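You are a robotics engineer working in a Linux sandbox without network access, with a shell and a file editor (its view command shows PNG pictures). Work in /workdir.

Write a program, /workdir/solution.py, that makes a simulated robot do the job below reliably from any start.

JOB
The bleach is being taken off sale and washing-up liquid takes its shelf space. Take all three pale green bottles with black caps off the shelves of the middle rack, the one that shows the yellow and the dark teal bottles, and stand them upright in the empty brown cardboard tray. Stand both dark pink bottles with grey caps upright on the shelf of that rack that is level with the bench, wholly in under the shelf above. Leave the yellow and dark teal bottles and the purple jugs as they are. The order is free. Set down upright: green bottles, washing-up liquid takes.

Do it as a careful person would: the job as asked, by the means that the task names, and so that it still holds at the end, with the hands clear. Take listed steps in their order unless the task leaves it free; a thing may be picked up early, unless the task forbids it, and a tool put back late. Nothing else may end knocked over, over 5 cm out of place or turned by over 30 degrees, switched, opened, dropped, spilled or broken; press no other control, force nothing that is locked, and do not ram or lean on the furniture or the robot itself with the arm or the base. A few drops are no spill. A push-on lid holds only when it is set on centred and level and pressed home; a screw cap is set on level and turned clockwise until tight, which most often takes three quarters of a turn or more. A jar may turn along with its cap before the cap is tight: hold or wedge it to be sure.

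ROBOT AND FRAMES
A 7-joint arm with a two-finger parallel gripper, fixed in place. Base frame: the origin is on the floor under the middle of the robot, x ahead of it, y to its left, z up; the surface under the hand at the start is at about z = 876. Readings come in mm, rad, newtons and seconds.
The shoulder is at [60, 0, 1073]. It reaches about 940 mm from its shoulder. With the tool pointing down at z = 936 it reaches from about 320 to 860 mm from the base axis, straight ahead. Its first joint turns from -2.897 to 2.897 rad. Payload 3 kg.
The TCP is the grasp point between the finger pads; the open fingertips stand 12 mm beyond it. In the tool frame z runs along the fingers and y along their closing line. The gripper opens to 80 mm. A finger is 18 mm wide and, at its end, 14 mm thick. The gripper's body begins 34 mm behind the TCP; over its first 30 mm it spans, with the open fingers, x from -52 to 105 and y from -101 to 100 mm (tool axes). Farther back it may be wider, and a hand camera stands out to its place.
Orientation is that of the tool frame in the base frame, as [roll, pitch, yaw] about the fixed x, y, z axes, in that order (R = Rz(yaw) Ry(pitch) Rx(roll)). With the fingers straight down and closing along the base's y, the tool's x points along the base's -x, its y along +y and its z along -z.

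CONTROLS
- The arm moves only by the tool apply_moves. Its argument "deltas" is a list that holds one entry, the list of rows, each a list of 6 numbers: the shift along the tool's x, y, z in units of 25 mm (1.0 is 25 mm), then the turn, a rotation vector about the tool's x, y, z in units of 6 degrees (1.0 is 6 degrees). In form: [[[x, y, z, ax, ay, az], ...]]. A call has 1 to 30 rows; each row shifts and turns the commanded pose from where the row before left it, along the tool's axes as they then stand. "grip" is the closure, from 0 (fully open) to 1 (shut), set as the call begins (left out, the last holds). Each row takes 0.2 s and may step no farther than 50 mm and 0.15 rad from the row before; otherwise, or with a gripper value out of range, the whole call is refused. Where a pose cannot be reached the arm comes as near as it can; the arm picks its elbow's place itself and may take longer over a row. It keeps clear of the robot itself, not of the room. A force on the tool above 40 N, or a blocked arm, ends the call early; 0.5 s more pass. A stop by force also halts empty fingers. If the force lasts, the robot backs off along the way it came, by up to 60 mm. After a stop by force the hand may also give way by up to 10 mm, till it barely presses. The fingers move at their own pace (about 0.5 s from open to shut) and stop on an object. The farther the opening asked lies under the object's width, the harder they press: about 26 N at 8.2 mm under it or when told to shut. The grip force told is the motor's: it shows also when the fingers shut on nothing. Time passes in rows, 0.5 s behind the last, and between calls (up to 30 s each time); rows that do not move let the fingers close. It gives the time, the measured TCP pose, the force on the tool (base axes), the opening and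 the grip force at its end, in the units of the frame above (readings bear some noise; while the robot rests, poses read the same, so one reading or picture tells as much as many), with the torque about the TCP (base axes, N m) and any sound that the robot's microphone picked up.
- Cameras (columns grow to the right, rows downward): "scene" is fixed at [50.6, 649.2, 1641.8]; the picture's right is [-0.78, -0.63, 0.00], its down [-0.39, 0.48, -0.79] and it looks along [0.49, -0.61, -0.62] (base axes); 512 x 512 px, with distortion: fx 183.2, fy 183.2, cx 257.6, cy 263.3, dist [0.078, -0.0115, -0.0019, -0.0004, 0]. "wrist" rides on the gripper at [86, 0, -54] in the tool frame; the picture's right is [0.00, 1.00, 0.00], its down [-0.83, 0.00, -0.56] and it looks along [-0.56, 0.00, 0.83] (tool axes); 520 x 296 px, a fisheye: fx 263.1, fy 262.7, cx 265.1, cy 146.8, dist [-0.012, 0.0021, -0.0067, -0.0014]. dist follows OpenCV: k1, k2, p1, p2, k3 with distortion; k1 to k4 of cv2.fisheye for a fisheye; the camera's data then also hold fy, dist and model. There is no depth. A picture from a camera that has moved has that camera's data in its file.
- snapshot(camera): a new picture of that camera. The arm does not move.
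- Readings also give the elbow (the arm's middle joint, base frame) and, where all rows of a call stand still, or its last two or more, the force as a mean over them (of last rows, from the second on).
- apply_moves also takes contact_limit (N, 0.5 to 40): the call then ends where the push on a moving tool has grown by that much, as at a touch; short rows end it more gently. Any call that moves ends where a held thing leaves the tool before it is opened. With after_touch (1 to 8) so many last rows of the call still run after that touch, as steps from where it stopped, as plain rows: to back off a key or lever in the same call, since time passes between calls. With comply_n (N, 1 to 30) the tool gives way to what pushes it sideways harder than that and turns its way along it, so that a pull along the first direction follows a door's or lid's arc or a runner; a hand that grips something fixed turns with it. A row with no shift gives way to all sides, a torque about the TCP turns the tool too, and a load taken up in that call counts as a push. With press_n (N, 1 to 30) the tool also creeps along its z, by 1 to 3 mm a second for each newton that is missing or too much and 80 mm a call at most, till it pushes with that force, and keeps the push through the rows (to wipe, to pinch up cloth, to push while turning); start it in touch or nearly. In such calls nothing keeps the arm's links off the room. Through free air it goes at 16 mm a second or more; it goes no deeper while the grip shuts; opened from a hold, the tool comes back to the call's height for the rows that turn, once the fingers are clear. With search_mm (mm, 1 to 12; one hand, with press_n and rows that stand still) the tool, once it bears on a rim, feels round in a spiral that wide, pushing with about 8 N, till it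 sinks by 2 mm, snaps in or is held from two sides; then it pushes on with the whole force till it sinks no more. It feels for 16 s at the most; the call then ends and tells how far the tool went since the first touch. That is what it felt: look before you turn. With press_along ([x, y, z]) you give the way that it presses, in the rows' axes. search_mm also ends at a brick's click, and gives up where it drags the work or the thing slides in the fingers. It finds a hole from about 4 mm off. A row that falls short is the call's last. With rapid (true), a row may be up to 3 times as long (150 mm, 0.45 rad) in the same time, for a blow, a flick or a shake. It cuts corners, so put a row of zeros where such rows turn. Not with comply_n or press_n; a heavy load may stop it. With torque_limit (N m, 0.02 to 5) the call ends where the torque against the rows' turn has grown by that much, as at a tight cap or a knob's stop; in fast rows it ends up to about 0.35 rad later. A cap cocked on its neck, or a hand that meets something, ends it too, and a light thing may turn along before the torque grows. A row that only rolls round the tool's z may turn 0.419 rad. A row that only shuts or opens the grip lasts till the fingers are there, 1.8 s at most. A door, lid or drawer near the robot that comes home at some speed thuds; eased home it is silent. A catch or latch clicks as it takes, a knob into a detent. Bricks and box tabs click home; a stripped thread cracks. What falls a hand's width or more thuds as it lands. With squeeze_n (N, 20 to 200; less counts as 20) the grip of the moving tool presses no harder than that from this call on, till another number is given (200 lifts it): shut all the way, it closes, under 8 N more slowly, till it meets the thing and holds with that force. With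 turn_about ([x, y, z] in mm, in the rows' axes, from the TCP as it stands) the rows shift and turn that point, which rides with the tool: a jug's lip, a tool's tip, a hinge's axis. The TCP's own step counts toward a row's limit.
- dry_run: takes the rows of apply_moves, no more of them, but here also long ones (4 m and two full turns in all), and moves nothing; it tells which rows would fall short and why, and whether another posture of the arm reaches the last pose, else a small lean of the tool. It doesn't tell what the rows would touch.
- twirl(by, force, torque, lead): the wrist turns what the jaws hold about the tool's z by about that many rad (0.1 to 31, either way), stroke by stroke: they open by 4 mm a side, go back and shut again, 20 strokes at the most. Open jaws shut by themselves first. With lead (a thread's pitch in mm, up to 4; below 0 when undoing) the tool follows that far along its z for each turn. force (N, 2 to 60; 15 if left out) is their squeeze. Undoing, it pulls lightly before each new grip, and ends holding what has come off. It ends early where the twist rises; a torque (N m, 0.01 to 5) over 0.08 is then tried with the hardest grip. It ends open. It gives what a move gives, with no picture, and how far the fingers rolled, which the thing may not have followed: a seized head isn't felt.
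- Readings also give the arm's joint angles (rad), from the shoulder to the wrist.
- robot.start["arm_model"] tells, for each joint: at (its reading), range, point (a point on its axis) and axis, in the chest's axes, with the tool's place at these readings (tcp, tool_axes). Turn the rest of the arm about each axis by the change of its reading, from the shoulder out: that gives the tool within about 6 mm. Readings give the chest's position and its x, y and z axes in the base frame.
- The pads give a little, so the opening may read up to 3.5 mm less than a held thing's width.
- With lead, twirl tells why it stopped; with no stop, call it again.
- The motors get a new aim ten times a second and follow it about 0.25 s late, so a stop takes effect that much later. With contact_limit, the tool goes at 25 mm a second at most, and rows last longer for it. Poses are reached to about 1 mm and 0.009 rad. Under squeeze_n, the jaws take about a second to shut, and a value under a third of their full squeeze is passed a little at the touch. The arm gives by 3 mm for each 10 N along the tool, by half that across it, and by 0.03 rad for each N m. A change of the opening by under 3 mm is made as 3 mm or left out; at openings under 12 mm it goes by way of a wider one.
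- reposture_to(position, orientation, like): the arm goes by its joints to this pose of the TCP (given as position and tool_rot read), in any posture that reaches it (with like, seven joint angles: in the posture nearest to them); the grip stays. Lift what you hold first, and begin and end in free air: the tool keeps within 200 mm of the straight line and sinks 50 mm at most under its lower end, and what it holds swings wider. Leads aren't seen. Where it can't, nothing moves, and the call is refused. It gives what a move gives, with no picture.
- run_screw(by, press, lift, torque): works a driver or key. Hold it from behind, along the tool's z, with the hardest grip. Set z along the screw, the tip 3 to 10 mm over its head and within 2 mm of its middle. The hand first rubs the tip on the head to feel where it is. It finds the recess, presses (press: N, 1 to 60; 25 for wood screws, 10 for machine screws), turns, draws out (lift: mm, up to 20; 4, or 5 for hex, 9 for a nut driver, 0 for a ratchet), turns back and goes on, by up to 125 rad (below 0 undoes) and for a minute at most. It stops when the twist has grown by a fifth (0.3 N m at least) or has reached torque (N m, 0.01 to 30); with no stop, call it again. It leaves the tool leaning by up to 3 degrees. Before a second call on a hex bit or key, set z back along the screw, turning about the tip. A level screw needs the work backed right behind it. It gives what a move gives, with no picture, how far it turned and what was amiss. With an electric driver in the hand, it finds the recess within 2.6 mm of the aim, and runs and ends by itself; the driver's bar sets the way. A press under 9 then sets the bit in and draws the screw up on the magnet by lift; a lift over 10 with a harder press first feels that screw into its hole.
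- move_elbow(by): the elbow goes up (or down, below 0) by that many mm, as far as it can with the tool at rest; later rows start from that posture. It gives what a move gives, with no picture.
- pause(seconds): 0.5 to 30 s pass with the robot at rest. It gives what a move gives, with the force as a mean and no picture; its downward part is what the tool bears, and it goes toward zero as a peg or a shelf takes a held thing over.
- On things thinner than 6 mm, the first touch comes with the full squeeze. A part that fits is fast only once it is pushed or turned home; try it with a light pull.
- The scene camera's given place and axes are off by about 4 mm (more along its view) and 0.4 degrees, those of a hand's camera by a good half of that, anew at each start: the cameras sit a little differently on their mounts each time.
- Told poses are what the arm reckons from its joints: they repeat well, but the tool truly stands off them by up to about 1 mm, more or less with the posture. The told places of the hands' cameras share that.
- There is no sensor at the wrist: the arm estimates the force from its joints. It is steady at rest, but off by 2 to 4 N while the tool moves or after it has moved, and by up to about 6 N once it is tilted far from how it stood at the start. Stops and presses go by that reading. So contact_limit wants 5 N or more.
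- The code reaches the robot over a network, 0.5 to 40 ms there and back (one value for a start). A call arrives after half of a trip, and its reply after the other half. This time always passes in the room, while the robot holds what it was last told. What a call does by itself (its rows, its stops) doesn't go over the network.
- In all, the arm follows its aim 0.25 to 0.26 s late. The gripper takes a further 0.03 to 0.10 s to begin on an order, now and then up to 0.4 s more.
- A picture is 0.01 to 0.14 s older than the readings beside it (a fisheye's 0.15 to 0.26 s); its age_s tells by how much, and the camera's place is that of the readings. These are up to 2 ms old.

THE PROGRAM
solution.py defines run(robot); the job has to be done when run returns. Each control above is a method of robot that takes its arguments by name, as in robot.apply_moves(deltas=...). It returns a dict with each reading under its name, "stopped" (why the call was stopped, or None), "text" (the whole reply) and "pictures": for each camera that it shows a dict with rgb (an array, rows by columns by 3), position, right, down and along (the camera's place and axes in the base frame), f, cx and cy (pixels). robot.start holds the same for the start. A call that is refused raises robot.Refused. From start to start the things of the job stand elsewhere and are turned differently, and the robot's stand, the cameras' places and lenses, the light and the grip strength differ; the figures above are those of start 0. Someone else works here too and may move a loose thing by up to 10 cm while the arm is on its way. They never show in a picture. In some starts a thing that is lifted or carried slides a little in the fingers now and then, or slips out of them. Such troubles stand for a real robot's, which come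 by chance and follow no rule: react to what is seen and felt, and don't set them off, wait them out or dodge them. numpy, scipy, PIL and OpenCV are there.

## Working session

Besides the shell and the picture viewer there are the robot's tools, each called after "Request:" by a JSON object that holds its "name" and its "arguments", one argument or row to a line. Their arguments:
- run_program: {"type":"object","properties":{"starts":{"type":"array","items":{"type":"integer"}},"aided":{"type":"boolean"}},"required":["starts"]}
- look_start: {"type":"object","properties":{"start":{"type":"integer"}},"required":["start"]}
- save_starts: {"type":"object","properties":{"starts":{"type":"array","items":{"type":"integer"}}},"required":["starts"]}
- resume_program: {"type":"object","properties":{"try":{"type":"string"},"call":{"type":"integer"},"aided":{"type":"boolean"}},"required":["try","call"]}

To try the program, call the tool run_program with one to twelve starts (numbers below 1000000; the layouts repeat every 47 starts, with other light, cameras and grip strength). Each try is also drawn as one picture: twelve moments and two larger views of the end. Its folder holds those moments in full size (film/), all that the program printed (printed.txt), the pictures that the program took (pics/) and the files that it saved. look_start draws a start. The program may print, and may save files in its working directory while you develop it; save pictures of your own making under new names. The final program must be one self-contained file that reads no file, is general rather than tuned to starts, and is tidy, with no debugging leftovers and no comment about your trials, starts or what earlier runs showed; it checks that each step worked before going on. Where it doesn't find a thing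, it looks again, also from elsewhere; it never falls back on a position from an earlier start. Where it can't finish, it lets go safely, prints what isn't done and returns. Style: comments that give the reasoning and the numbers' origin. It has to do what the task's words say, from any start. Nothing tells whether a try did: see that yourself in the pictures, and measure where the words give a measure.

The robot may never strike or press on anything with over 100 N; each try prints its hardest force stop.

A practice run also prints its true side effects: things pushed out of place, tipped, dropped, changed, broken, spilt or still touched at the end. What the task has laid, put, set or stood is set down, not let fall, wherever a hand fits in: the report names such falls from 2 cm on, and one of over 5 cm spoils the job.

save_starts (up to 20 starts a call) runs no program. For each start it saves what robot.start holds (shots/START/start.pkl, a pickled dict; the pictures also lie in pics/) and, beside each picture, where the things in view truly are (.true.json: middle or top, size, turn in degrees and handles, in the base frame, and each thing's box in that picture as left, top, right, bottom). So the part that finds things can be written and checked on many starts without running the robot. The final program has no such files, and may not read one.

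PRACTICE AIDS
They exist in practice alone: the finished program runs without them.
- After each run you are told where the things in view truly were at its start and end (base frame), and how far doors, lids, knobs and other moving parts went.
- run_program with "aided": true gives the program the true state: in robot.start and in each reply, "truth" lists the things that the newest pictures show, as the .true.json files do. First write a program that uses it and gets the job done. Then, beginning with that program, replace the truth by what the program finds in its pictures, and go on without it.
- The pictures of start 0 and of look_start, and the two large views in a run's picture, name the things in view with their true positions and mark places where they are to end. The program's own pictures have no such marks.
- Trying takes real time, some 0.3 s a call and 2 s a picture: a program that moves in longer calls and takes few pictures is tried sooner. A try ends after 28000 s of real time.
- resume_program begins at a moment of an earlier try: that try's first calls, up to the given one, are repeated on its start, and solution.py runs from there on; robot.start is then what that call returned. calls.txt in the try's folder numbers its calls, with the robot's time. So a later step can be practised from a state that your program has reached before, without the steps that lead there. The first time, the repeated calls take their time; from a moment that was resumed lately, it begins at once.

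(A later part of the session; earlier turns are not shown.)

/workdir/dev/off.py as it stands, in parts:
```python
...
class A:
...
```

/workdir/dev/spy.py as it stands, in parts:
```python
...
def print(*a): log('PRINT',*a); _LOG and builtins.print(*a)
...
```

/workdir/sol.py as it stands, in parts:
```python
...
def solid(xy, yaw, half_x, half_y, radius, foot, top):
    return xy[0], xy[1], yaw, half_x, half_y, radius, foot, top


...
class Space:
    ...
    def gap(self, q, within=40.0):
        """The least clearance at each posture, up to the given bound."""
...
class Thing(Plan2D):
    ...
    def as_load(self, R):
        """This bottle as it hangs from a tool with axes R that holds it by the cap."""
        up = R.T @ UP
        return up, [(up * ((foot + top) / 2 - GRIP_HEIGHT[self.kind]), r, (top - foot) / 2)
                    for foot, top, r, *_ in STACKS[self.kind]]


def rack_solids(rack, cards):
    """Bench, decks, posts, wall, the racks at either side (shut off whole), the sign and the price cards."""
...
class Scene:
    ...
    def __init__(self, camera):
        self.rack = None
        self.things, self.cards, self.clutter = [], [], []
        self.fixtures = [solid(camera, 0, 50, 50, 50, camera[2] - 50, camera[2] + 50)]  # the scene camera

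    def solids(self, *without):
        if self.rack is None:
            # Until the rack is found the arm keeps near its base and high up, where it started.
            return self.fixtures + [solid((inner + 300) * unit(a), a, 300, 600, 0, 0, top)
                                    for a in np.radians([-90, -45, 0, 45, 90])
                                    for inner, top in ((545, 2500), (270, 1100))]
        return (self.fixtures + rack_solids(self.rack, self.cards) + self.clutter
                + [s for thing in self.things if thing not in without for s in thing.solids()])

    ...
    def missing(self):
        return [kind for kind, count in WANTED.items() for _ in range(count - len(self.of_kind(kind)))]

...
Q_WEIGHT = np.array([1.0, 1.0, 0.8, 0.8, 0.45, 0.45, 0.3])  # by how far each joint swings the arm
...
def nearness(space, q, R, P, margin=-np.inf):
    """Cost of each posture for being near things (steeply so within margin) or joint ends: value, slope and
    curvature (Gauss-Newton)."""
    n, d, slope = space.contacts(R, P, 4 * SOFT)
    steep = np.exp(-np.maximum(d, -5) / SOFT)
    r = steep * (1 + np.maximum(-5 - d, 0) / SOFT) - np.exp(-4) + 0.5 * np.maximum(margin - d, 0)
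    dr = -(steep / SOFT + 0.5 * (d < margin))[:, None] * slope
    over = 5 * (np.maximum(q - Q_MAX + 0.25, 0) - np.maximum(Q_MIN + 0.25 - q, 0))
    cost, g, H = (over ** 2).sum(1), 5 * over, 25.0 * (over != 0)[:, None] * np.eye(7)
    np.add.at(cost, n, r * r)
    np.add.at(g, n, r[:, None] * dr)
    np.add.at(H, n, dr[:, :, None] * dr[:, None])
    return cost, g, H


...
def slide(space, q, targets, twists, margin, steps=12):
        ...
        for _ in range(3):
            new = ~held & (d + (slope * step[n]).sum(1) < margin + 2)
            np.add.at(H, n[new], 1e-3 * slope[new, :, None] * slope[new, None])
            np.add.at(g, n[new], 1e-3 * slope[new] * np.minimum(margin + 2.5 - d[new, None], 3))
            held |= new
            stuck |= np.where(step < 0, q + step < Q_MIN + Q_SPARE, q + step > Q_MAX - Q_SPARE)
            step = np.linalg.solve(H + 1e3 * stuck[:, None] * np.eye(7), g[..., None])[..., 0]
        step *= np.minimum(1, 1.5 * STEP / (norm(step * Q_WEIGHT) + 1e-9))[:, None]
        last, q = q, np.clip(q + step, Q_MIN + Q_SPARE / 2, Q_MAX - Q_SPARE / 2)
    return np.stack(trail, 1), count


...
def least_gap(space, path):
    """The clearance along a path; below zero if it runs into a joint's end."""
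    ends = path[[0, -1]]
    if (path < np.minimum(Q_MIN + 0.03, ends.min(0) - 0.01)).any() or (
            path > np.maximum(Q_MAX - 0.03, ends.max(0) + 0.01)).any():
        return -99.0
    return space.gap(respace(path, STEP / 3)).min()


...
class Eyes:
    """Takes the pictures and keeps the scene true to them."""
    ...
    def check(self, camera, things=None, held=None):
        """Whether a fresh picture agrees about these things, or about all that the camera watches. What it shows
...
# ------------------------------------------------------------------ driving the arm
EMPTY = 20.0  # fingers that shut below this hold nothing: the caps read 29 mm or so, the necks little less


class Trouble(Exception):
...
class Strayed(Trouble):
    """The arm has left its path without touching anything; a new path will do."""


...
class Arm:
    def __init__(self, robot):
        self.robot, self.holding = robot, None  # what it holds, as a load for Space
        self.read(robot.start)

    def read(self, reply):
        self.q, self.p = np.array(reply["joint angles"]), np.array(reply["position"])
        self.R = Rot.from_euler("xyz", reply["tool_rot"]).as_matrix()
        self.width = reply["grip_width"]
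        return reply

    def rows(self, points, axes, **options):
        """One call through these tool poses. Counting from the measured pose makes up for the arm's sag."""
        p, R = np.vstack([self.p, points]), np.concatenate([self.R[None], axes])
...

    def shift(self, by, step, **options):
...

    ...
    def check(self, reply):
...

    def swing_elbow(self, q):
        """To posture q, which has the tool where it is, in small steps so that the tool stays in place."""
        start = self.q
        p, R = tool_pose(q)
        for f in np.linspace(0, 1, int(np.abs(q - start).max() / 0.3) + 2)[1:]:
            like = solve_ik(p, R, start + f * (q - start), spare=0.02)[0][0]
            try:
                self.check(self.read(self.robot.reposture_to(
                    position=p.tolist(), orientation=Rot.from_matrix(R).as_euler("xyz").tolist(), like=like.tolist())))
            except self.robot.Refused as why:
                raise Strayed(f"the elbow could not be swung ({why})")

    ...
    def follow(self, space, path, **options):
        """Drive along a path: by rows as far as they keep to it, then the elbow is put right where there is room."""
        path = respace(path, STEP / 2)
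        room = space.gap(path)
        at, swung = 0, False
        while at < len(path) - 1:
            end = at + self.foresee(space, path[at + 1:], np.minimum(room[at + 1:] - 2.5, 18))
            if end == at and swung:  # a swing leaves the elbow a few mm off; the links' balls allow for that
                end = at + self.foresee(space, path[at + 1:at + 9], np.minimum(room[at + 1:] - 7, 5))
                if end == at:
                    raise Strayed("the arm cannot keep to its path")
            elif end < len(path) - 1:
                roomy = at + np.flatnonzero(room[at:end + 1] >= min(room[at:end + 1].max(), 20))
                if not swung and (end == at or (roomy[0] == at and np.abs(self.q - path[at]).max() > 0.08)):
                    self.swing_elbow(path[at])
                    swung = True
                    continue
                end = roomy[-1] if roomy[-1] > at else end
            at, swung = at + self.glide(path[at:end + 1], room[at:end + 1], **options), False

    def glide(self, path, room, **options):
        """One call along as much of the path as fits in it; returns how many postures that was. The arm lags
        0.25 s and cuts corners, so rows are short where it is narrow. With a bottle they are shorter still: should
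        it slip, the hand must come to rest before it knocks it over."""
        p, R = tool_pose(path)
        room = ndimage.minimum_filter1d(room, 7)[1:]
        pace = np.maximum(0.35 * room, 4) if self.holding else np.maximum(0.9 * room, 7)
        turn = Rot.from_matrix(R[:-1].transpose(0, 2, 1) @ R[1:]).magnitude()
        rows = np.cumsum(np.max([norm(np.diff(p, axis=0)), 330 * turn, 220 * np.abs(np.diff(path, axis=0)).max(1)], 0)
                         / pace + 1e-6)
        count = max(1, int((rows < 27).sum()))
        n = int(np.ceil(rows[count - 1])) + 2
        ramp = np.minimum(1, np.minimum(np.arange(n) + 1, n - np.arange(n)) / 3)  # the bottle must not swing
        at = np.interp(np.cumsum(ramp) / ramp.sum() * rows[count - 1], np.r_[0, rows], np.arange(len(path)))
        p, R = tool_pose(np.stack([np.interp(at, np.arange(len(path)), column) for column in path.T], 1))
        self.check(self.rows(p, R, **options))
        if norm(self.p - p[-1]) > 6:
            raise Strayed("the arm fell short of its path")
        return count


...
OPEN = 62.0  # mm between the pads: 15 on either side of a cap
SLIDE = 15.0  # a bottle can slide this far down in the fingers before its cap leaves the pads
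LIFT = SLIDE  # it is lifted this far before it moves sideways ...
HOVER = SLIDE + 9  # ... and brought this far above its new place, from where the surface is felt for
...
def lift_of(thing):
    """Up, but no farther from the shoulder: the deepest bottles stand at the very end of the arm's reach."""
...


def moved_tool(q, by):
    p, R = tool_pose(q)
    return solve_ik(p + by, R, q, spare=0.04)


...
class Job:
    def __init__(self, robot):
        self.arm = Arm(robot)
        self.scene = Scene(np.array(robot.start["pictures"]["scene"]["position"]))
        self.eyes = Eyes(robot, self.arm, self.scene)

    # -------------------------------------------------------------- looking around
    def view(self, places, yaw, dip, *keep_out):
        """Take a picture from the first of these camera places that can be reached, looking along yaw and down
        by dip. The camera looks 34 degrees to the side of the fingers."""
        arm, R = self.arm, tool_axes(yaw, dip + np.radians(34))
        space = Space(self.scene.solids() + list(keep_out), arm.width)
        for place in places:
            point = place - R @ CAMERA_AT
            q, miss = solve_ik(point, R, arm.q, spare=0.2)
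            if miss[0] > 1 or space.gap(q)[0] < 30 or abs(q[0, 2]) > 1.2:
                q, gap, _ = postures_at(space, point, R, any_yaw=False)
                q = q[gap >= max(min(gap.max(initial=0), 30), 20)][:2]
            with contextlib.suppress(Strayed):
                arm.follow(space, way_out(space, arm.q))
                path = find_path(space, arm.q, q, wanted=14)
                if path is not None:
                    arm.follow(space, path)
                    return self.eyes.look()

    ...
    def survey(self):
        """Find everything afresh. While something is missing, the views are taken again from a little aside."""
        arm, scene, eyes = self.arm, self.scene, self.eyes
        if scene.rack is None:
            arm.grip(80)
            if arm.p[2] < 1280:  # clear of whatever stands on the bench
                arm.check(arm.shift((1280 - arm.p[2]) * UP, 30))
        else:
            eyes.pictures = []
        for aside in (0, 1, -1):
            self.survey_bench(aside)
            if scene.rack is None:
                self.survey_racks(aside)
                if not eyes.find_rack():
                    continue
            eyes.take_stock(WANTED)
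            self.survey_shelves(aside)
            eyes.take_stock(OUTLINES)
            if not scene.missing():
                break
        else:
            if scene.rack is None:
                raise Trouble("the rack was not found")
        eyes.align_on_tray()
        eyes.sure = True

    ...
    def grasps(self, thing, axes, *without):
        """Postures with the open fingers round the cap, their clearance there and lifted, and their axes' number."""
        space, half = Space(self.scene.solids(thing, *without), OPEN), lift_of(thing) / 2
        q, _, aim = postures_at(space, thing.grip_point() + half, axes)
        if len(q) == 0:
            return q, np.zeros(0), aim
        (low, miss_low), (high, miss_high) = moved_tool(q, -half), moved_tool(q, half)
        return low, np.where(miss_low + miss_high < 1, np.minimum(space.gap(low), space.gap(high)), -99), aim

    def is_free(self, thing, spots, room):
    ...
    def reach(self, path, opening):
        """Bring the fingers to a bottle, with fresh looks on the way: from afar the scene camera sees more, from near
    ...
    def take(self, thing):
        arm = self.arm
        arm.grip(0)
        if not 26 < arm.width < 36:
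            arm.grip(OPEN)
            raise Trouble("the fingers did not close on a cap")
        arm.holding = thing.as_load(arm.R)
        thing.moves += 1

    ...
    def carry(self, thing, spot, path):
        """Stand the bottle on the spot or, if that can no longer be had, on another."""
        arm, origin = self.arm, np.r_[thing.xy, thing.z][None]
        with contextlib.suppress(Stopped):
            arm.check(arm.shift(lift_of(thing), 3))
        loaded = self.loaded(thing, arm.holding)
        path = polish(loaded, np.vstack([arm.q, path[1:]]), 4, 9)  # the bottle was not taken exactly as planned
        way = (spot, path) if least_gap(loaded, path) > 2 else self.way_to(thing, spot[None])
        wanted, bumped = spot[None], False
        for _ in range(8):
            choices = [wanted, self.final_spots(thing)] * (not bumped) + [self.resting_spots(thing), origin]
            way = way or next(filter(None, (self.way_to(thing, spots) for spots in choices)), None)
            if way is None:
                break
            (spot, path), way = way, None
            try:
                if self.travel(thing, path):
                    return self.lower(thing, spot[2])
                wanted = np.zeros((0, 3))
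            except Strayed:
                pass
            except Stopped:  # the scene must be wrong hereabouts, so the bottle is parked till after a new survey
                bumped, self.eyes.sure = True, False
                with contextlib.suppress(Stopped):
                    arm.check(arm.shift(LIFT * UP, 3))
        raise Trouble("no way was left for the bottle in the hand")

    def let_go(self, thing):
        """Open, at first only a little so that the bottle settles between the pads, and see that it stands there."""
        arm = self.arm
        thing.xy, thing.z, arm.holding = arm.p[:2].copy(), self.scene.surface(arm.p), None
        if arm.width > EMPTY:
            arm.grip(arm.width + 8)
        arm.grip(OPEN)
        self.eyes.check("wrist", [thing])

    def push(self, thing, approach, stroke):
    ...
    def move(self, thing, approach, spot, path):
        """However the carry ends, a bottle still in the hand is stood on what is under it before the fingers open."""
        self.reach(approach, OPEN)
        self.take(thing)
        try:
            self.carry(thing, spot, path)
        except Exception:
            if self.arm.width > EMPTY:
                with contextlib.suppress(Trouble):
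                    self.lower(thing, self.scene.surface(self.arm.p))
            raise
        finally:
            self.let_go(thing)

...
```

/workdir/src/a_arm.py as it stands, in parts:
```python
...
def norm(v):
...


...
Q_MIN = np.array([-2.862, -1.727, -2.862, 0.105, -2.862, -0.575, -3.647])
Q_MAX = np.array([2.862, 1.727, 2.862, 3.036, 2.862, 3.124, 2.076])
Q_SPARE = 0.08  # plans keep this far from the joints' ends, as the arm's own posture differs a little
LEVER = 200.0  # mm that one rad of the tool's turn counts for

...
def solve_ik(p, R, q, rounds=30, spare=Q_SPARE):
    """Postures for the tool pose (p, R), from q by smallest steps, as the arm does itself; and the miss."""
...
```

```bash
cd /workdir && cat > dev/t47.py <<'E'
import numpy as np,glob
for f in sorted(glob.glob('../runs/02[2-7]*/trace.txt')):
    T=[l.split() for l in open(f)]
    T=np.array([t for t in T if len(t)>=16 and len(t)==len(T[-1])],float)
    w=T[:,14];h=T[:,15]>0
    out=[]
    i=0
    while i<len(T):
        if h[i]:
            j=i
            while j<len(T) and h[j]: j+=1
            ws=w[i:j]; ws=ws[ws>20]
            if len(ws): out.append('%.1f:%+.1f/%+.1f'%(w[i-1],ws.min()-w[i-1],ws.max()-w[i-1]))
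            i=j
        i+=1
    print(f.split('/')[2],*out)
E
cd dev && python3 t47.py
```

```text
022_start55 29.3:-0.2/+0.0 29.1:+0.0/+0.0 29.4:+0.0/+0.0 30.2:+0.0/+0.0 30.2:+0.0/+0.0
022_start59 29.4:-0.2/+0.0 29.2:+0.0/+0.2 29.2:+0.0/+0.0 30.3:+0.0/+0.0 30.4:+0.0/+0.0
022_start61 29.2:+0.0/+0.4 29.8:+0.0/+0.0 29.8:+0.0/+0.0 30.4:+0.0/+0.0 30.6:-0.2/-0.2
022_start64 29.5:+0.0/+0.0 31.0:-0.2/+0.0 30.5:+0.0/+0.0
022_start65 29.4:+0.0/+0.0 29.4:+0.0/+0.0 29.8:+0.0/+0.0 29.4:+0.0/+0.0 30.4:+0.0/+0.0 30.4:+0.0/+0.0
022_start66 29.6:+0.0/+0.0 29.2:+0.0/+0.0 30.8:+0.0/+0.0 30.3:+0.0/+0.0
022_start67 29.1:+0.0/+0.0 29.9:+0.0/+0.0 29.4:+0.0/+0.0 29.6:-0.2/+0.0 30.7:+0.0/+0.0 30.4:+0.0/+0.0
022_start68 29.2:+0.0/+0.0 29.2:+0.0/+0.0 30.8:+0.0/+0.0 30.4:+0.0/+0.0
022_start70 29.4:+0.0/+0.0 29.8:+0.0/+0.0 30.7:+0.0/+0.0 30.4:+0.0/+0.0 29.4:+0.0/+0.0
022_start71 29.4:+0.0/+0.0 29.4:+0.0/+0.0 29.0:+0.0/+0.0 29.0:+0.0/+0.4 30.8:-0.4/+0.0 30.4:+0.0/+0.0 29.4:+0.0/+0.0 29.4:+0.0/+0.3 29.7:+0.0/+0.0 29.7:+0.0/+0.0
025_start30
025_start36
025_start59 29.2:+0.0/+0.0 29.2:+0.0/+0.0 29.2:+0.0/+0.0 30.8:+0.0/+0.0 30.8:+0.0/+0.0
025_start62 29.4:+0.0/+0.0 29.4:+0.0/+0.0 29.4:+0.0/+0.0 30.4:+0.0/+0.0 30.7:+0.0/+0.0
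025_start66
025_start68 29.3:+0.0/+0.0 29.2:+0.0/+0.2 29.4:-0.2/-0.1 29.2:+0.0/+0.0 31.1:-0.1/+0.0 30.7:+0.0/+0.0
026_start30 29.6:+0.0/+0.0 29.3:+0.0/+0.3 29.3:-1.6/-1.6 31.2:+0.0/+0.0 30.8:-0.4/+0.0
026_start36 29.2:+0.0/+0.0 29.4:+0.0/+0.5 29.2:+0.0/+0.0 31.3:-0.2/+0.0 30.6:+0.0/+0.0
026_start66 29.6:+0.0/+0.0 29.6:-0.4/-0.2 29.6:-0.2/+0.0 30.9:+0.0/+0.0 30.6:+0.0/+0.0
027_start25 29.4:+0.0/+0.0 29.4:+0.0/+0.0 30.5:+0.0/+0.0 29.7:-0.3/+0.0 30.8:+0.0/+0.0
027_start26 29.2:-0.1/+0.0 29.4:+0.0/+0.0 29.2:+0.0/+0.0 30.6:+0.0/+0.0 30.8:-0.1/+0.0
027_start29 29.4:+0.0/+0.0 29.4:+0.0/+0.0 29.8:+0.0/+0.0 31.0:+0.0/+0.0 31.0:+0.0/+0.0
027_start31 29.3:+0.0/+0.0 29.3:-0.2/+0.0 30.1:-0.2/+0.0 31.2:-0.1/+0.0 30.8:+0.0/+0.1
027_start32 29.2:+0.0/+0.0 29.6:+0.0/+0.0 29.2:+0.0/+0.0 30.8:+0.0/+0.0 30.4:+0.0/+0.0
027_start33 29.2:+0.0/+0.0 29.2:+0.0/+0.0 29.2:+0.0/+0.4 30.6:+0.0/+0.0 30.6:+0.0/+0.0
027_start34 29.4:-0.2/+0.0 29.2:+0.0/+0.0 29.4:+0.0/+0.0 31.1:-0.3/+0.0 29.4:+0.0/+0.6 30.5:+0.0/+0.0
027_start35 29.2:+0.0/+0.0 29.6:+0.0/+0.0 29.2:+0.0/+0.0 30.8:+0.0/+0.0 30.4:+0.0/+0.0
027_start59 29.2:+0.0/+0.0 29.4:-0.2/+0.0 29.1:+0.0/+0.1 30.6:+0.0/+0.0 29.2:-1.7/+0.0 30.9:+0.0/+0.0
```

```bash
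cd /workdir && cut -c1-190 runs/027_start59/log.txt | awk 'NR<=22 || NR>60' | head -70; cat dev/off.py
```

```text
  39.3 stock 8 pics up to 8 cpu 3.2 robot [-566. -220.] yaw -0.3 goods 0 cards [(-477, -367, 1250), (315, 421, 1250)] clutter [(-362.0, -580.0, 320), (-77.0, -230.0, 60)]  
  81.9 stock 15 pics up to 15 cpu 14.7 robot [-566. -218.] yaw -0.2 goods 13 cards [(-477, -367, 1250), (315, 433, 1250), (-365, -263, 1613), (159, 273, 1613)] clutter [(-362.0, -580.0, 320)
  81.9      pink [-287. -458.] err 1.4; pink [-309.  326.] err 1.1; green [281. -61.] err 1.8; green [ 228. -255.] err 1.9; green [154.  70.]U err 1.4; tray [-178.    5.] err 0.4;
  98.1 MOVE green [281. -61.] 876.0 -> [-71.  21.] up [-0.98, -0.0, -0.17] len 149 63 cpu 9.8
 167.5    put green [-71.  21.] tcp above nominal 0.9 
 172.0 MOVE green [ 228. -255.] 876.0 -> [-124.   98.] up [-1.0, -0.0, -0.07] len 178 222 cpu 20.1
 322.4 RAISED follow Strayed the arm cannot keep to its path at [ 269. -111.] 1093.1 F [-2.1 -0.1 -5.9]
 322.4 way_to 1 [-124.   98.] cpu 3.5
 331.2 RAISED follow Strayed the arm cannot keep to its path at [280. -92.] 1088.8 F [-0.9 -0.6 -6. ]
 331.2 way_to 1 [-124.   98.] cpu 1.6
 337.9 RAISED follow Strayed the arm cannot keep to its path at [285. -82.] 1087.3 F [-0.8 -0.7 -7.3]
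 337.9 way_to 1 [-124.   98.] cpu 2.3
 345.1 RAISED follow Strayed the arm cannot keep to its path at [286. -81.] 1088.0 F [-0.6 -1.6 -5.3]
 345.1 way_to 1 [-124.   98.] cpu 8.2
 358.3 RAISED follow Strayed the arm cannot keep to its path at [286. -80.] 1087.0 F [-0.4 -0.7 -5.8]
 358.3 way_to 1 [-124.   98.] cpu 5.4
 368.8 RAISED follow Strayed the arm cannot keep to its path at [287. -80.] 1086.8 F [-0.9 -1.4 -6.8]
 368.8 way_to 1 [-124.   98.] cpu 1.3
 375.0 RAISED follow Strayed the arm cannot keep to its path at [286. -79.] 1088.0 F [-1.7 -0.2 -7. ]
 375.0 way_to 1 [-124.   98.] cpu 1.5
 381.5 RAISED follow Strayed the arm cannot keep to its path at [286. -79.] 1087.9 F [-1.7 -0.6 -6.5]
 381.5 RAISED carry Trouble no way was left for the bottle in the hand at [286. -79.] 1087.9 F [-1.7 -0.6 -6.5]
 948.0 MOVE green [288. -81.] 876.0 -> [-126.  100.] up [-1.0, -0.0, -0.07] len 237 102 cpu 9.3
1031.2 RAISED follow Strayed the arm cannot keep to its path at [293. -56.] 1098.4 F [-1.8 -1.6 -0.4]
1032.3 MOVE green [288. -81.] 876.0 -> [-126.  100.] up [-1.0, -0.0, -0.07] len 17 101 cpu 5.2
1054.2 RAISED follow Strayed the arm cannot keep to its path at [287. -61.] 1098.2 F [-1.  -1.1 -1.8]
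1055.3 MOVE green [288. -81.] 876.0 -> [-126.  100.] up [-1.0, -0.0, -0.07] len 14 100 cpu 6.7
1069.9 RAISED follow Strayed the arm cannot keep to its path at [294. -50.] 1104.7 F [-1.7 -0.6  0.7]
1071.1 MOVE green [288. -81.] 876.0 -> [-126.  100.] up [-1.0, -0.0, -0.07] len 17 100 cpu 2.7
1083.5 RAISED follow Strayed the arm cannot keep to its path at [292. -54.] 1103.9 F [-0.8 -1.  -0.1]
1084.7 MOVE green [288. -81.] 876.0 -> [-126.  100.] up [-1.0, -0.0, -0.07] len 15 102 cpu 5.7
1097.7 RAISED follow Strayed the arm cannot keep to its path at [297. -47.] 1105.0 F [-1.6  0.5 -0.7]
1098.8 MOVE green [288. -81.] 876.0 -> [-152.  -33.] up [-1.0, -0.0, -0.07] len 22 109 cpu 4.9
1118.5 RAISED follow Strayed the arm cannot keep to its path at [293. -56.] 1098.4 F [-1.3 -1.5 -0.4]
1119.7 MOVE green [288. -81.] 876.0 -> [-126.  100.] up [-1.0, -0.0, -0.07] len 18 98 cpu 4.5
1135.0 RAISED follow Strayed the arm cannot keep to its path at [293. -55.] 1099.1 F [-2.  -0.7 -0.7]
1136.2 MOVE green [288. -81.] 876.0 -> [-206.   45.] up [-1.0, -0.0, -0.07] len 19 274 cpu 9.4
1160.3 RAISED follow Strayed the arm cannot keep to its path at [291. -56.] 1099.5 F [-0.5 -0.6 -1.9]
1161.4 MOVE green [288. -81.] 876.0 -> [-126.  100.] up [-1.0, -0.0, -0.07] len 16 102 cpu 4.0
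1171.1 RAISED follow Strayed the arm cannot keep to its path at [294. -53.] 1096.8 F [ 0.1 -1.2 -0.4]
1172.2 MOVE green [288. -81.] 876.0 -> [-126.  100.] up [-1.0, -0.0, -0.07] len 26 101 cpu 7.2
1205.7 RAISED follow Strayed the arm cannot keep to its path at [291. -58.] 1098.4 F [-1.6 -1.6 -0.2]
1206.8 MOVE green [288. -81.] 876.0 -> [-126.  100.] up [-1.0, -0.0, -0.07] len 15 101 cpu 7.5
1224.2 RAISED follow Strayed the arm cannot keep to its path at [294. -53.] 1099.2 F [-1.3 -2.2 -0.6]
1225.3 MOVE green [288. -81.] 876.0 -> [-126.  100.] up [-1.0, -0.0, -0.07] len 21 100 cpu 7.9
1247.2 RAISED follow Strayed the arm cannot keep to its path at [292. -56.] 1098.7 F [-2.4 -1.6 -1.7]
1248.4 MOVE green [288. -81.] 876.0 -> [-126.  100.] up [-1.0, -0.0, -0.07] len 16 101 cpu 6.3
1260.4 RAISED follow Strayed the arm cannot keep to its path at [294. -53.] 1096.6 F [-0.9 -0.9 -0.9]
1261.6 MOVE green [288. -81.] 876.0 -> [-126.  100.] up [-0.98, -0.0, -0.17] len 31 104 cpu 7.9
1291.1 RAISED follow Strayed the arm cannot keep to its path at [297. -55.] 1098.7 F [-1.5 -1.  -0.1]
1292.2 MOVE green [288. -81.] 876.0 -> [-126.  100.] up [-1.0, -0.0, -0.07] len 16 102 cpu 5.3
1305.8 RAISED follow Strayed the arm cannot keep to its path at [294. -54.] 1097.3 F [-0.6 -0.5 -1.4]
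1379.6 stock 4 pics up to 118 cpu 1.9 robot [-569. -218.] yaw -0.2 goods 0 cards [(-465, -367, 1250), (203, 257, 1250)] clutter [(-82.0, -230.0, 60)] MISSING ['green']
1420.0 stock 11 pics up to 125 cpu 11.1 robot [-567. -217.] yaw -0.1 goods 12 cards [(-465, -367, 1250), (319, 433, 1250), (-353, -263, 1613), (167, 269, 1613)] clutter [(-77.0, -230.0, 50)]
1420.0      pink [-287. -457.] err 1.2; pink [-308.  326.] err 0.9; green [-69.  25.] err 2.7; green [289. -82.] err 1.4; green [153.  69.]U err 0.7; tray [-179.    5.] err 1.4;
1432.5 MOVE green [289. -82.] 876.0 -> [-126.   99.] up [-1.0, -0.0, -0.07] len 244 101 cpu 4.6
1506.9 RAISED follow Strayed the arm cannot keep to its path at [294. -56.] 1097.7 F [-0.7 -0.3 -0.5]
1508.0 MOVE green [289. -82.] 876.0 -> [-126.   99.] up [-1.0, -0.0, -0.07] len 16 101 cpu 3.8
1522.0 RAISED follow Strayed the arm cannot keep to its path at [294. -53.] 1098.5 F [-1.2 -2.2 -1.9]
1523.1 MOVE green [289. -82.] 876.0 -> [-126.   99.] up [-1.0, -0.0, -0.07] len 18 101 cpu 2.7
1534.5 RAISED follow Strayed the arm cannot keep to its path at [297. -52.] 1097.0 F [-0.8 -2.9 -2.1]
1535.7 MOVE green [289. -82.] 876.0 -> [-232.  -89.] up [-1.0, -0.0, -0.07] len 26 220 cpu 15.2
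1566.0 RAISED follow Strayed the arm cannot keep to its path at [297. -54.] 1096.4 F [ 0.2 -1.8 -0.6]
1567.1 MOVE green [289. -82.] 876.0 -> [-126.   99.] up [-1.0, -0.0, -0.07] len 21 100 cpu 2.6
1583.4 RAISED follow Strayed the arm cannot keep to its path at [294. -55.] 1097.9 F [-1.1 -1.3 -1.3]
1584.6 MOVE green [289. -82.] 876.0 -> [-126.   99.] up [-1.0, -0.0, -0.07] len 17 100 cpu 3.6
1593.9 RAISED follow Strayed the arm cannot keep to its path at [296. -51.] 1094.4 F [-1.9 -2.4 -0.9]
1595.0 MOVE green [289. -82.] 876.0 -> [-126.   99.] up [-1.0, -0.0, -0.07] len 27 100 cpu 3.0
1621.6 RAISED follow Strayed the arm cannot keep to its path at [293. -56.] 1097.8 F [-1.  -1.4 -0.8]
1622.7 MOVE green [289. -82.] 876.0 -> [-126.   99.] up [-1.0, -0.0, -0.07] len 20 98 cpu 2.4
# a Job on a saved or true scene, for planning only
from truthworld import *
import pickle,time
np.set_printoptions(suppress=True,precision=1,linewidth=200)
class A:
    holding=None
    def follow(s,space,path,**k): s.q=path[-1]
def job_of(sc,q):
    j=Job.__new__(Job); j.scene=sc; j.arm=A(); j.arm.q=np.array(q); return j
def saved(run):
    xy,yaw,cards,clutter,things,q=pickle.load(open(f'/tmp/scene_{run}.pkl','rb'))
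    sc=Scene(np.array([0,2000,2000.])); sc.rack=Plan2D(xy,yaw); sc.cards=cards; sc.clutter=clutter; sc.things=[Thing(*t) for t in things]
    return job_of(sc,q)
def true(s):
    d,rack,goods,green,pink,tray,cards,clutter=truth(s)
    sc=Scene(np.array(d['pictures']['scene']['position'])); sc.rack=rack; sc.things=goods+green+pink+[Thing('tray',tray.xy,876.,tray.yaw)]; sc.cards=cards; sc.clutter=clutter
    return job_of(sc,d['joint angles'])
def play(j,most=12):
    sc=j.scene; out=[]; q0=j.arm.q
    for _ in range(most):
        t0=time.process_time(); m=j.choose()
        if not m: break
        if m.func.__name__=='push':
            th,approach,st=m.args; p,R=tool_pose(st); d=(p[-1]-p[0])[:2]; d*=1-15/norm(d)
            out.append(f"PUSH {sc.rack.to_own(th.xy).round().astype(int)}>{sc.rack.to_own(th.xy+d).round().astype(int)} yaw{np.degrees(np.arctan2(R[0,1,2],R[0,0,2])-sc.rack.yaw):.0f} n{len(approach)} g{least_gap(Space([(*s[:7],s[7]-7*(s[7]==th.z)) for s in sc.solids(th)],80),st):.0f} {time.process_time()-t0:.0f}s;")
            th.xy=th.xy+d; j.arm.q=q0; continue
        th,approach,spot,carry=m.args
        R=tool_pose(carry[0])[1]
        out.append(f"{th.kind[0]}{sc.rack.to_own(th.xy).round().astype(int)}{'U'*int(th.z>1000)}>{sc.rack.to_own(spot).round().astype(int)} p{-np.degrees(np.arcsin(R[2,2])):.0f} n{len(carry)} g{least_gap(j.loaded(th,th.as_load(R)),carry):.0f} {time.process_time()-t0:.0f}s;")
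        th.xy,th.z=spot[:2].copy(),876.; th.moves+=1; j.arm.q=moved_tool(carry[-1:],-HOVER*UP)[0][0]
    return out,[(t.kind,sc.rack.to_own(t.xy).round().tolist()) for t in sc.pending()]
if __name__=='__main__':
    for a in sys.argv[1:]:
        out,left=play(true(int(a)) if a.isdigit() else saved(a))
        print(a,*out,'LEFT' if left else '',left or '',flush=True)
```

```bash
cd /workdir && cp -r src src_bak5 && python3 - <<'E'
import re
def sub(f,a,b,n=1):
    s=open(f).read(); assert s.count(a)>=1,(f,a); assert n!=1 or s.count(a)==1,(f,a,s.count(a)); open(f,'w').write(s.replace(a,b))
sub('src/a_arm.py',"Q_SPARE = 0.08  # plans keep this far from the joints' ends, as the arm's own posture differs a little\n",
"""# Plans keep this far from the joints' ends, as the arm's own posture differs a little. From the ends of the three
# joints that swing the elbow it draws back by itself.
Q_SPARE = np.array([0.33, 0.08, 0.33, 0.08, 0.33, 0.08, 0.08])
""")
sub('src/c_plan.py',"over = 5 * (np.maximum(q - Q_MAX + 0.25, 0) - np.maximum(Q_MIN + 0.25 - q, 0))",
"over = 5 * (q - np.clip(q, Q_MIN + Q_SPARE + 0.17, Q_MAX - Q_SPARE - 0.17))")
sub('src/c_plan.py',"np.clip(q + step, Q_MIN + Q_SPARE / 2, Q_MAX - Q_SPARE / 2)","np.clip(q + step, Q_MIN + Q_SPARE - 0.04, Q_MAX - Q_SPARE + 0.04)")
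sub('src/c_plan.py',"""    ends = path[[0, -1]]
    if (path < np.minimum(Q_MIN + 0.03, ends.min(0) - 0.01)).any() or (
            path > np.maximum(Q_MAX - 0.03, ends.max(0) + 0.01)).any():
        return -99.0
""","""    spare = np.minimum(path - Q_MIN, Q_MAX - path)
    if (spare < np.minimum(Q_SPARE - 0.05, spare[[0, -1]].min(0) - 0.01)).any():
        return -99.0
""")
sub('src/f_job.py',"return solve_ik(p + by, R, q, spare=0.04)","return solve_ik(p + by, R, q, spare=Q_SPARE - 0.04)")
sub('src/f_job.py',"q, miss = solve_ik(point, R, arm.q, spare=0.2)","q, miss = solve_ik(point, R, arm.q, spare=Q_SPARE + 0.12)")
sub('src/e_hand.py',"np.minimum(room[at + 1:] - 7, 5))","np.minimum(room[at + 1:] - 7, 2))")
# slides
sub('src/f_job.py',"SLIDE = 15.0  # a bottle can slide this far down in the fingers before its cap leaves the pads\nLIFT = SLIDE  # it is lifted","LIFT = SLIDE  # a bottle is lifted")
sub('src/e_hand.py',"the necks little less\n","the necks little less\nSLIDE = 15.0  # a bottle can slide this far down in the fingers before its cap leaves the pads\n")
sub('src/e_hand.py','"""The arm has left its path without touching anything; a new path will do."""','"""The arm or its load has left the path without touching anything; a new path will do."""')
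sub('src/e_hand.py',"""        self.robot, self.holding = robot, None  # what it holds, as a load for Space
""","""        self.robot = robot
        self.holding, self.firm = None, 0.0  # what it holds, as a load for Space, and the opening at a firm hold
""")
sub('src/e_hand.py',"""    def swing_elbow(self, q):""","""    def check_hold(self):
        \"\"\"With less of the cap between them the pads give more: 1.6 mm when only its rim is left, against 0.4 of
        noise. From then on the bottle counts as longer.\"\"\"
        if self.holding and self.width < self.firm - 0.8:
            up, drums = self.holding
            self.holding, self.firm = (up, drums + [(centre - SLIDE * up, r, h) for centre, r, h in drums]), self.width
            raise Strayed("a bottle slid in the fingers")

    def swing_elbow(self, q):""")
sub('src/e_hand.py',"""        self.check(self.rows(p, R, **options))
        if norm""","""        self.check(self.rows(p, R, **options))
        self.check_hold()
        if norm""")
sub('src/f_job.py',"        arm.holding = thing.as_load(arm.R)\n","        arm.holding, arm.firm = thing.as_load(arm.R), arm.width\n")
sub('src/f_job.py',"""            arm.check(arm.shift(lift_of(thing), 3))
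        loaded""","""            arm.check(arm.shift(lift_of(thing), 3))
        arm.check_hold()  # one that has slid already is put back and taken afresh
        loaded""")
# fallen zone
sub('src/b_world.py',"self.things, self.cards, self.clutter = [], [], []\n","self.things, self.cards, self.clutter = [], [], []\n        self.fallen = []  # where a bottle may be lying\n")
sub('src/b_world.py',"rack_solids(self.rack, self.cards) + self.clutter\n","rack_solids(self.rack, self.cards) + self.clutter + self.fallen\n")
sub('src/f_job.py',"""            if not scene.missing():
                break
""","""            if not scene.missing():
                scene.fallen = []
                break
""")
sub('src/f_job.py',"""        self.eyes.check("wrist", [thing])
""","""        if not self.eyes.check("wrist", [thing]):  # it may lie anywhere within its length and a little
            self.scene.fallen.append(solid(arm.p, 0, 250, 250, 250, thing.z, thing.z + 70))
""")
# shunned grasps
sub('src/f_job.py',"""        self.eyes = Eyes(robot, self.arm, self.scene)
""","""        self.eyes = Eyes(robot, self.arm, self.scene)
        self.missed = np.zeros((0, 7))  # grasps that the arm strayed from; after two, the like of them is shunned
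""")
sub('src/f_job.py',"""        return low, np.where(miss_low + miss_high < 1, np.minimum(space.gap(low), space.gap(high)), -99), aim
""","""        fit = (miss_low + miss_high < 1) & ((norm((low[:, None] - self.missed) * Q_WEIGHT) < 0.3).sum(1) < 2)
        return low, np.where(fit, np.minimum(space.gap(low), space.gap(high)), -99), aim
""")
sub('src/f_job.py',"""        self.reach(approach, OPEN)
        self.take(thing)
""","""        try:
            self.reach(approach, OPEN)
        except Strayed:
            self.missed = np.vstack([self.missed, approach[-1]])
            raise
        self.take(thing)
""")
sub('dev/off.py',"j.arm=A();","j.missed=np.zeros((0,7)); j.arm=A();")
E
python3 dev/build.py sol.py && cat dev/build.py && head -20 dev/truthworld.py && awk 'length>120' src/*.py
```

```text
import glob,sys
def build(out='/workdir/sol.py',spy=False):
    fs=sorted(glob.glob('/workdir/src/*.py'))
    if spy: fs+=['/workdir/dev/spy.py']
    open(out,'w').write('\n\n'.join(open(f).read() for f in fs))
if __name__=='__main__':
    build(sys.argv[1] if len(sys.argv)>1 else '/workdir/sol.py', 'spy' in sys.argv)
import sys; sys.path.insert(0,'/workdir'); 
from sol import *
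import tab
GOODS=[('purple',71.5,-167,876,-8),('teal',77.5,183,876,-6),('yellow',50,386,876,4),('yellow',263,192,876,0),('yellow',263,366,876,0),
('purple',52.5,-348,1250,-8),('purple',259,-350,1250,-4),('purple',266,-142,1250,0),('yellow',56,102,1250,2),('teal',46.5,239,1250,-3),('teal',56,369,1250,-4),('teal',262,80,1250,0),('teal',262,230,1250,0),('teal',262,380,1250,0)]
def truth(s):
    d,T=tab.load(s)
    if s==25: a=np.pi/4; u=unit(a); v=unit(a+np.pi/2); o=np.array([399,635])-56*u-102*v
    else: a,o,u,v=tab.rack(T)
    rack=Plan2D(o-7.5*u,a)
    goods=[Thing(k,o+a_*u+b*v,z,a+np.radians(y)) for k,a_,b,z,y in GOODS]
    green=[Thing('green',t['centre'][:2],t['foot_top_z'][0]) for t in T if t['name']=='bleach bottle']
    pink=[Thing('pink',t['centre'][:2],876.) for t in T if t['name']=='washing-up liquid bottle']
    t=[t for t in T if t['name']=='tray'][0]; tray=Plan2D(t['top'][:2],np.radians(t['yaw']))
    cards=[(-470,-368,1250),(322,426,1250),(-368,-266,1613),(165,267,1613)]
    clutter=[rack.box(-112,-52,-742,-628,876,1146),rack.box(-95,-20,-215,-125,876,908),rack.box(-160,-30,540,700,876,1010),rack.box(-250,-20,800,1000,876,1050)]
    return d,rack,goods,green,pink,tray,cards,clutter
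```

```bash
cd /workdir/dev && export OMP_NUM_THREADS=1 && ls /tmp/scene_* ; (python3 off.py 027_start59_1 025_start59 $(seq 0 2 46) > /tmp/offA.txt 2>&1 &) ; sleep 2; (python3 off.py $(seq 1 2 45) > /tmp/offB.txt 2>&1 &); sleep 560; cat /tmp/offA.txt /tmp/offB.txt
```

```text
/tmp/scene_022_start64.pkl
/tmp/scene_022_start66.pkl
/tmp/scene_022_start68.pkl
/tmp/scene_025_start59.pkl
/tmp/scene_027_start59_1.pkl
027_start59_1 g[153  70]U>[-284  -11] p4 n89 g14 3s; g[288 -82]>[-125  100] p16 n185 g6 29s; p[-308  326]>[  85 -300] p4 n117 g7 5s; p[-287 -457]>[85 50] p22 n100 g15 3s;  
025_start59 g[281 -61]>[-71  22] p10 n61 g12 3s; g[ 228 -256]>[-125   99] p4 n215 g3 20s; g[154  69]U>[-231  -89] p4 n101 g14 3s; p[-309  326]>[  85 -300] p4 n91 g11 4s; p[-287 -458]>[85 50] p22 n100 g15 7s;  
0 PUSH [ 225 -144]>[244 -92] yaw70 n200 g14 12s; g[ 239 -437]>[-156  -96] p10 n110 g14 6s; g[244 -92]>[-354   -8] p10 n87 g14 2s; g[105 -90]U>[-350 -102] p22 n70 g14 2s; p[-181  351]>[85  0] p22 n37 g15 3s; p[-358 -524]>[  85 -300] p4 n59 g15 4s;  
2 g[ 240 -472]>[-206   50] p4 n153 g4 18s; g[  86 -136]U>[-225  -42] p22 n66 g14 2s; g[243 -71]>[-130  -63] p16 n184 g10 21s; p[-69 261]>[85  0] p22 n73 g11 8s; p[-124 -389]>[  85 -300] p4 n43 g15 6s;  
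4 g[320 -14]>[-191  -77] p4 n108 g10 7s; g[ 267 -228]>[-184   16] p10 n110 g12 3s; g[166  34]U>[-281   23] p4 n133 g14 5s; p[-301  314]>[ 85 -50] p4 n57 g15 3s; p[-113 -417]>[  85 -300] p4 n31 g15 4s;  
6 PUSH [ 201 -220]>[ 270 -180] yaw46 n151 g4 8s; g[222 -12]>[-136   58] p10 n81 g14 2s; g[ 270 -180]>[-260  112] p10 n150 g7 9s; g[ 168 -203]U>[-224   22] p10 n117 g14 3s; p[-164  412]>[85 75] p22 n81 g13 3s; p[-317 -452]>[  85 -300] p4 n45 g15 3s;  
8 g[ 209 -487]>[-135   34] p10 n164 g3 15s; g[ 253 -106]>[-88 119] p4 n122 g3 8s; g[ 61 -43]U>[-182  -51] p29 n60 g14 2s; p[-305  453]>[  85 -300] p4 n124 g15 7s; p[-332 -582]>[85  0] p22 n78 g15 3s;  
10 g[111  10]>[-101   46] p16 n50 g13 5s; g[ 255 -210]>[-83 139] p4 n132 g6 22s; g[ 178 -220]U>[-273  176] p10 n83 g14 2s; p[-114  353]>[  85 -400] p4 n96 g15 6s; p[-164 -430]>[85 50] p22 n136 g9 5s;  
12 g[278 -60]>[-72  22] p4 n69 g12 6s; g[ 225 -254]>[-125  100] p10 n207 g3 19s; g[152  70]U>[-286   -8] p4 n113 g14 3s; p[-308  328]>[  85 -300] p4 n105 g12 3s; p[-288 -456]>[85  0] p22 n158 g8 7s;  
14 g[  80 -333]>[-209   85] p16 n70 g14 2s; g[127 -45]>[-129   30] p22 n103 g13 14s; g[59 -4]U>[-288  141] p22 n84 g14 3s; p[-112 -465]>[  85 -300] p4 n23 g15 4s; p[-254  378]>[85 50] p4 n77 g15 5s;  
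16 g[ 318 -456]>[-251  196] p4 n127 g14 10s; g[199  27]>[-208    7] p10 n75 g14 4s; g[ 127 -106]U>[-160  217] p16 n53 g14 2s; p[-291  520]>[85 50] p22 n110 g8 5s; p[-108 -368]>[  85 -300] p4 n37 g15 3s;  
18 g[195  15]>[-237    8] p4 n177 g9 20s; g[  58 -427]>[-250  104] p4 n91 g7 4s; g[129 -83]U>[-223  -88] p16 n88 g14 3s; p[ -73 -460]>[  85 -300] p4 n18 g15 3s; p[-204  245]>[85  0] p22 n57 g15 3s;  
20 g[ 277 -133]>[-204   23] p10 n203 g7 22s; g[ 128 -431]>[-213  120] p10 n111 g9 12s; g[ 70 -30]U>[-289  -82] p29 n80 g14 2s; p[-141  260]>[85 50] p22 n35 g15 3s; p[-304 -584]>[  85 -300] p4 n76 g15 4s;  
Traceback (most recent call last):
  File "/workdir/dev/off.py", line 34, in <module>
    out,left=play(true(int(a)) if a.isdigit() else saved(a))
                  ~~~~^^^^^^^^
  File "/workdir/dev/off.py", line 15, in true
    d,rack,goods,green,pink,tray,cards,clutter=truth(s)
                                               ~~~~~^^^
  File "/workdir/dev/truthworld.py", line 7, in truth
    d,T=tab.load(s)
        ~~~~~~~~^^^
  File "/workdir/tab.py", line 4, in load
    d=pickle.load(open(f'/workdir/shots/{s}/start.pkl','rb'))
                  ~~~~^^^^^^^^^^^^^^^^^^^^^^^^^^^^^^^^^^^^^^
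FileNotFoundError: [Errno 2] No such file or directory: '/workdir/shots/22/start.pkl'
1 g[ 171 -471]>[-147   17] p4 n176 g10 10s; g[265  13]>[-146  -80] p10 n109 g8 6s; g[ 66 -23]U>[-240  -82] p29 n54 g14 2s; p[-182 -399]>[  85 -300] p4 n26 g15 2s; p[-334  317]>[85 25] p22 n58 g15 8s;  
3 g[157 -37]>[-141  -65] p10 n152 g7 11s; g[  78 -335]>[-249   96] p10 n57 g8 3s; g[113 -69]U>[-195   15] p16 n84 g14 3s; p[-354 -551]>[  85 -300] p4 n54 g15 3s; p[-288  289]>[85  0] p22 n84 g14 3s;  
5 g[221  71]>[-183   29] p10 n178 g7 21s; g[ 145 -443]>[-188  -68] p4 n168 g14 9s; g[124 -62]U>[-272  131] p4 n97 g14 4s; p[-64 287]>[85 50] p22 n59 g9 3s; p[-327 -265]>[  85 -300] p4 n65 g15 3s;  
7 g[ 179 -350]>[-167    0] p10 n100 g12 4s; g[ 82 -40]>[-163  -94] p29 n91 g11 8s; g[  42 -162]U>[-264   -3] p37 n76 g14 1s; p[-211  128]>[85  0] p4 n42 g15 3s; p[-339 -360]>[  85 -300] p4 n53 g15 3s;  
9 g[ 130 -320]>[-133   18] p4 n65 g14 2s; g[85 76]>[-245  -57] p29 n71 g13 2s; g[158  11]U>[-149  -74] p4 n86 g14 2s; p[-252 -637]>[  85 -300] p4 n47 g15 2s; p[-86 438]>[ 85 -25] p4 n49 g15 3s;  
11 g[205 -43]>[-151  -46] p10 n52 g9 2s; g[ 217 -350]>[-48 118] p4 n220 g8 4s; g[ 38 -89]U>[-127  168] p37 n43 g14 1s; p[-364  343]>[  85 -300] p4 n120 g15 7s; p[-187 -202]>[85  0] p22 n129 g15 3s;  
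13 g[ 133 -443]>[-280  100] p4 n186 g12 6s; g[305  67]>[-186  105] p4 n104 g14 4s; g[ 131 -190]U>[-176  -89] p16 n87 g14 2s; p[-297 -615]>[  85 -300] p4 n36 g15 2s; p[-353  226]>[85 75] p4 n68 g15 3s;  
15 PUSH [ 232 -164]>[ 267 -122] yaw58 n150 g9 7s; g[203   8]>[-322 -317] p16 n144 g9 8s; g[ 267 -122]>[-229 -326] p4 n106 g14 8s; g[  55 -170]U>[-306 -124] p29 n72 g14 2s; p[ -96 -516]>[85 50] p22 n62 g15 3s; p[-264  323]>[  85 -300] p4 n64 g10 3s;  
17 g[ 111 -221]U>[-183   95] p16 n103 g14 12s; p[-96 322]>[85 75] p4 n30 g15 12s; p[-300 -492]>[  85 -300] p4 n60 g15 12s; LEFT [('green', [180.0, -179.0]), ('green', [182.0, 183.0])]
19 PUSH [ 189 -180]>[ 203 -102] yaw64 n184 g10 11s; g[178 -21]>[-124  162] p10 n158 g11 16s; g[ 203 -102]>[-218  138] p10 n236 g14 10s; g[ 116 -225]U>[-196   47] p16 n112 g14 4s; p[-139  291]>[85  0] p22 n48 g9 7s; p[-172 -368]>[  85 -300] p4 n40 g15 3s;  
21 g[213  66]>[-202   -3] p10 n67 g14 2s; g[ 198 -341]>[-237  128] p16 n118 g11 3s; g[252 -22]U>[-331  -42] p4 n121 g12 4s; p[-280  453]>[85  0] p22 n52 g11 3s; p[-105 -357]>[  85 -425] p4 n182 g15 5s;  
23 g[190 138]>[-214 -103] p10 n199 g9 9s; g[112 -56]U>[-134   97] p22 n75 g14 2s; p[-225  417]>[85 50] p22 n56 g14 4s; g[ 319 -310]>[-228   90] p16 n402 g7 56s; p[-197 -414]>[  85 -300] p4 n48 g15 3s;  
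25 g[143 -11]>[-150  -41] p16 n150 g8 18s; g[158 -33]U>[-245  -57] p10 n81 g14 3s; p[-108  231]>[85 50] p22 n46 g11 7s; g[ 135 -330]>[-341  -74] p10 n94 g4 11s; p[-144 -409]>[  85 -300] p4 n29 g15 4s;  
27 g[148  23]>[-206  -81] p4 n59 g13 5s; g[170 -27]U>[-116  -52] p10 n106 g12 6s; p[ -84 -572]>[85 50] p22 n66 g9 4s; p[-73 285]>[  85 -300] p4 n48 g15 4s; LEFT [('green', [303.0, -412.0])]
29 g[126  81]>[-82 200] p22 n66 g7 3s; g[113 -85]U>[-298  192] p22 n67 g14 2s; g[  57 -456]>[-126  283] p16 n129 g10 8s; p[-176 -529]>[85 25] p22 n62 g15 4s; p[-211  447]>[  85 -400] p4 n110 g10 6s;  
31 g[239  48]>[-170   43] p4 n76 g14 4s; g[ 143 -434]>[-254  148] p10 n132 g14 5s; g[ 42 -64]U>[-351  160] p37 n62 g14 2s; p[-166  333]>[  85 -300] p4 n69 g15 4s; p[-217 -258]>[85 50] p22 n73 g15 3s;  
33 g[ 214 -417]>[-333   72] p10 n202 g8 9s; g[279  30]>[-333 -122] p4 n216 g13 9s; g[ 126 -109]U>[-239   72] p16 n65 g11 2s; p[-164  489]>[85 50] p22 n49 g14 3s; p[-162 -559]>[  85 -300] p4 n35 g15 4s;  
35 g[ 250 -365]>[-227   26] p4 n152 g12 5s; g[230 -77]>[-181  112] p4 n59 g14 3s; g[180 -90]U>[-272  -60] p10 n75 g14 3s; p[-131  472]>[  85 -300] p4 n102 g15 4s; p[-275 -644]>[85  0] p22 n190 g15 8s;  
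Traceback (most recent call last):
  File "/workdir/dev/off.py", line 34, in <module>
    out,left=play(true(int(a)) if a.isdigit() else saved(a))
                  ~~~~^^^^^^^^
  File "/workdir/dev/off.py", line 15, in true
    d,rack,goods,green,pink,tray,cards,clutter=truth(s)
                                               ~~~~~^^^
  File "/workdir/dev/truthworld.py", line 7, in truth
    d,T=tab.load(s)
        ~~~~~~~~^^^
  File "/workdir/tab.py", line 4, in load
    d=pickle.load(open(f'/workdir/shots/{s}/start.pkl','rb'))
                  ~~~~^^^^^^^^^^^^^^^^^^^^^^^^^^^^^^^^^^^^^^
FileNotFoundError: [Errno 2] No such file or directory: '/workdir/shots/37/start.pkl'
```

```bash
cd /workdir && grep -n "check_hold\|fallen\|missed" src/*.py | cut -c1-140; python3 dev/build.py solution.py spy && python3 -c "import ast;ast.parse(open('solution.py').read())" && cd dev && export OMP_NUM_THREADS=1 && (python3 off.py 24 28 32 36 > /tmp/offA2.txt 2>&1 &) ; sleep 2; cd /workdir/dev; OMP_NUM_THREADS=1 python3 off.py 26 30 34; sleep 20; cat /tmp/offA2.txt
```

```text
src/b_world.py:215:        self.fallen = []  # where a bottle may be lying
src/b_world.py:224:        return (self.fixtures + rack_solids(self.rack, self.cards) + self.clutter + self.fallen
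src/e_hand.py:58:    def check_hold(self):
src/e_hand.py:126:        self.check_hold()
src/f_job.py:41:        self.missed = np.zeros((0, 7))  # grasps that the arm strayed from; after two, the like of them is shunned
src/f_job.py:101:                scene.fallen = []
src/f_job.py:122:        fit = (miss_low + miss_high < 1) & ((norm((low[:, None] - self.missed) * Q_WEIGHT) < 0.3).sum(1) < 2)
src/f_job.py:347:        arm.check_hold()  # one that has slid already is put back and taken afresh
src/f_job.py:378:            self.scene.fallen.append(solid(arm.p, 0, 250, 250, 250, thing.z, thing.z + 70))
src/f_job.py:395:            self.missed = np.vstack([self.missed, approach[-1]])
26 g[  96 -320]>[-292 -204] p4 n53 g14 2s; g[ 53 -25]>[-305 -108] p37 n63 g14 2s; g[ 164 -163]U>[-226    1] p16 n76 g14 2s; p[-37 204]>[85  0] p22 n46 g15 3s; p[-200 -433]>[  85 -300] p4 n36 g15 3s;  
30 PUSH [ 190 -214]>[ 203 -292] yaw-96 n141 g14 15s; g[ 238 -469]>[-347   19] p10 n123 g13 6s; g[ 203 -292]>[-266  127] p10 n267 g8 16s; g[ 173 -136]U>[-335  -77] p10 n73 g14 2s; p[ -42 -472]>[85 50] p22 n71 g10 3s; p[-177  257]>[  85 -300] p4 n58 g10 3s;  
34 g[171 -42]>[-176   39] p10 n69 g14 3s; g[ 134 -132]U>[-164  174] p16 n67 g14 2s; p[-102  340]>[85  0] p22 n88 g8 4s; g[ 233 -364]>[-237  110] p16 n133 g10 16s; p[-154 -516]>[  85 -300] p4 n32 g15 4s;  
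24 g[306 -50]>[-93 131] p10 n75 g12 4s; g[ 146 -385]>[-287  128] p10 n87 g14 4s; g[131 -21]U>[-91  37] p16 n70 g14 2s; p[-283  414]>[85  0] p22 n76 g7 5s; p[-162 -480]>[  85 -400] p4 n82 g8 3s;  
28 g[235  88]>[-143   56] p4 n84 g14 5s; g[ 117 -186]U>[-136  -79] p16 n84 g14 3s; p[-37 378]>[  85 -300] p4 n81 g13 5s; p[-259 -523]>[85  0] p22 n128 g11 14s; LEFT [('green', [328.0, -427.0])]
32 g[123  46]>[-284 -134] p16 n125 g14 7s; g[ 134 -432]>[-257  -41] p4 n95 g12 5s; g[195 -28]U>[-320   78] p10 n96 g14 9s; p[-54 250]>[85 50] p22 n45 g15 3s; p[-213 -428]>[  85 -300] p4 n50 g15 4s;  
```

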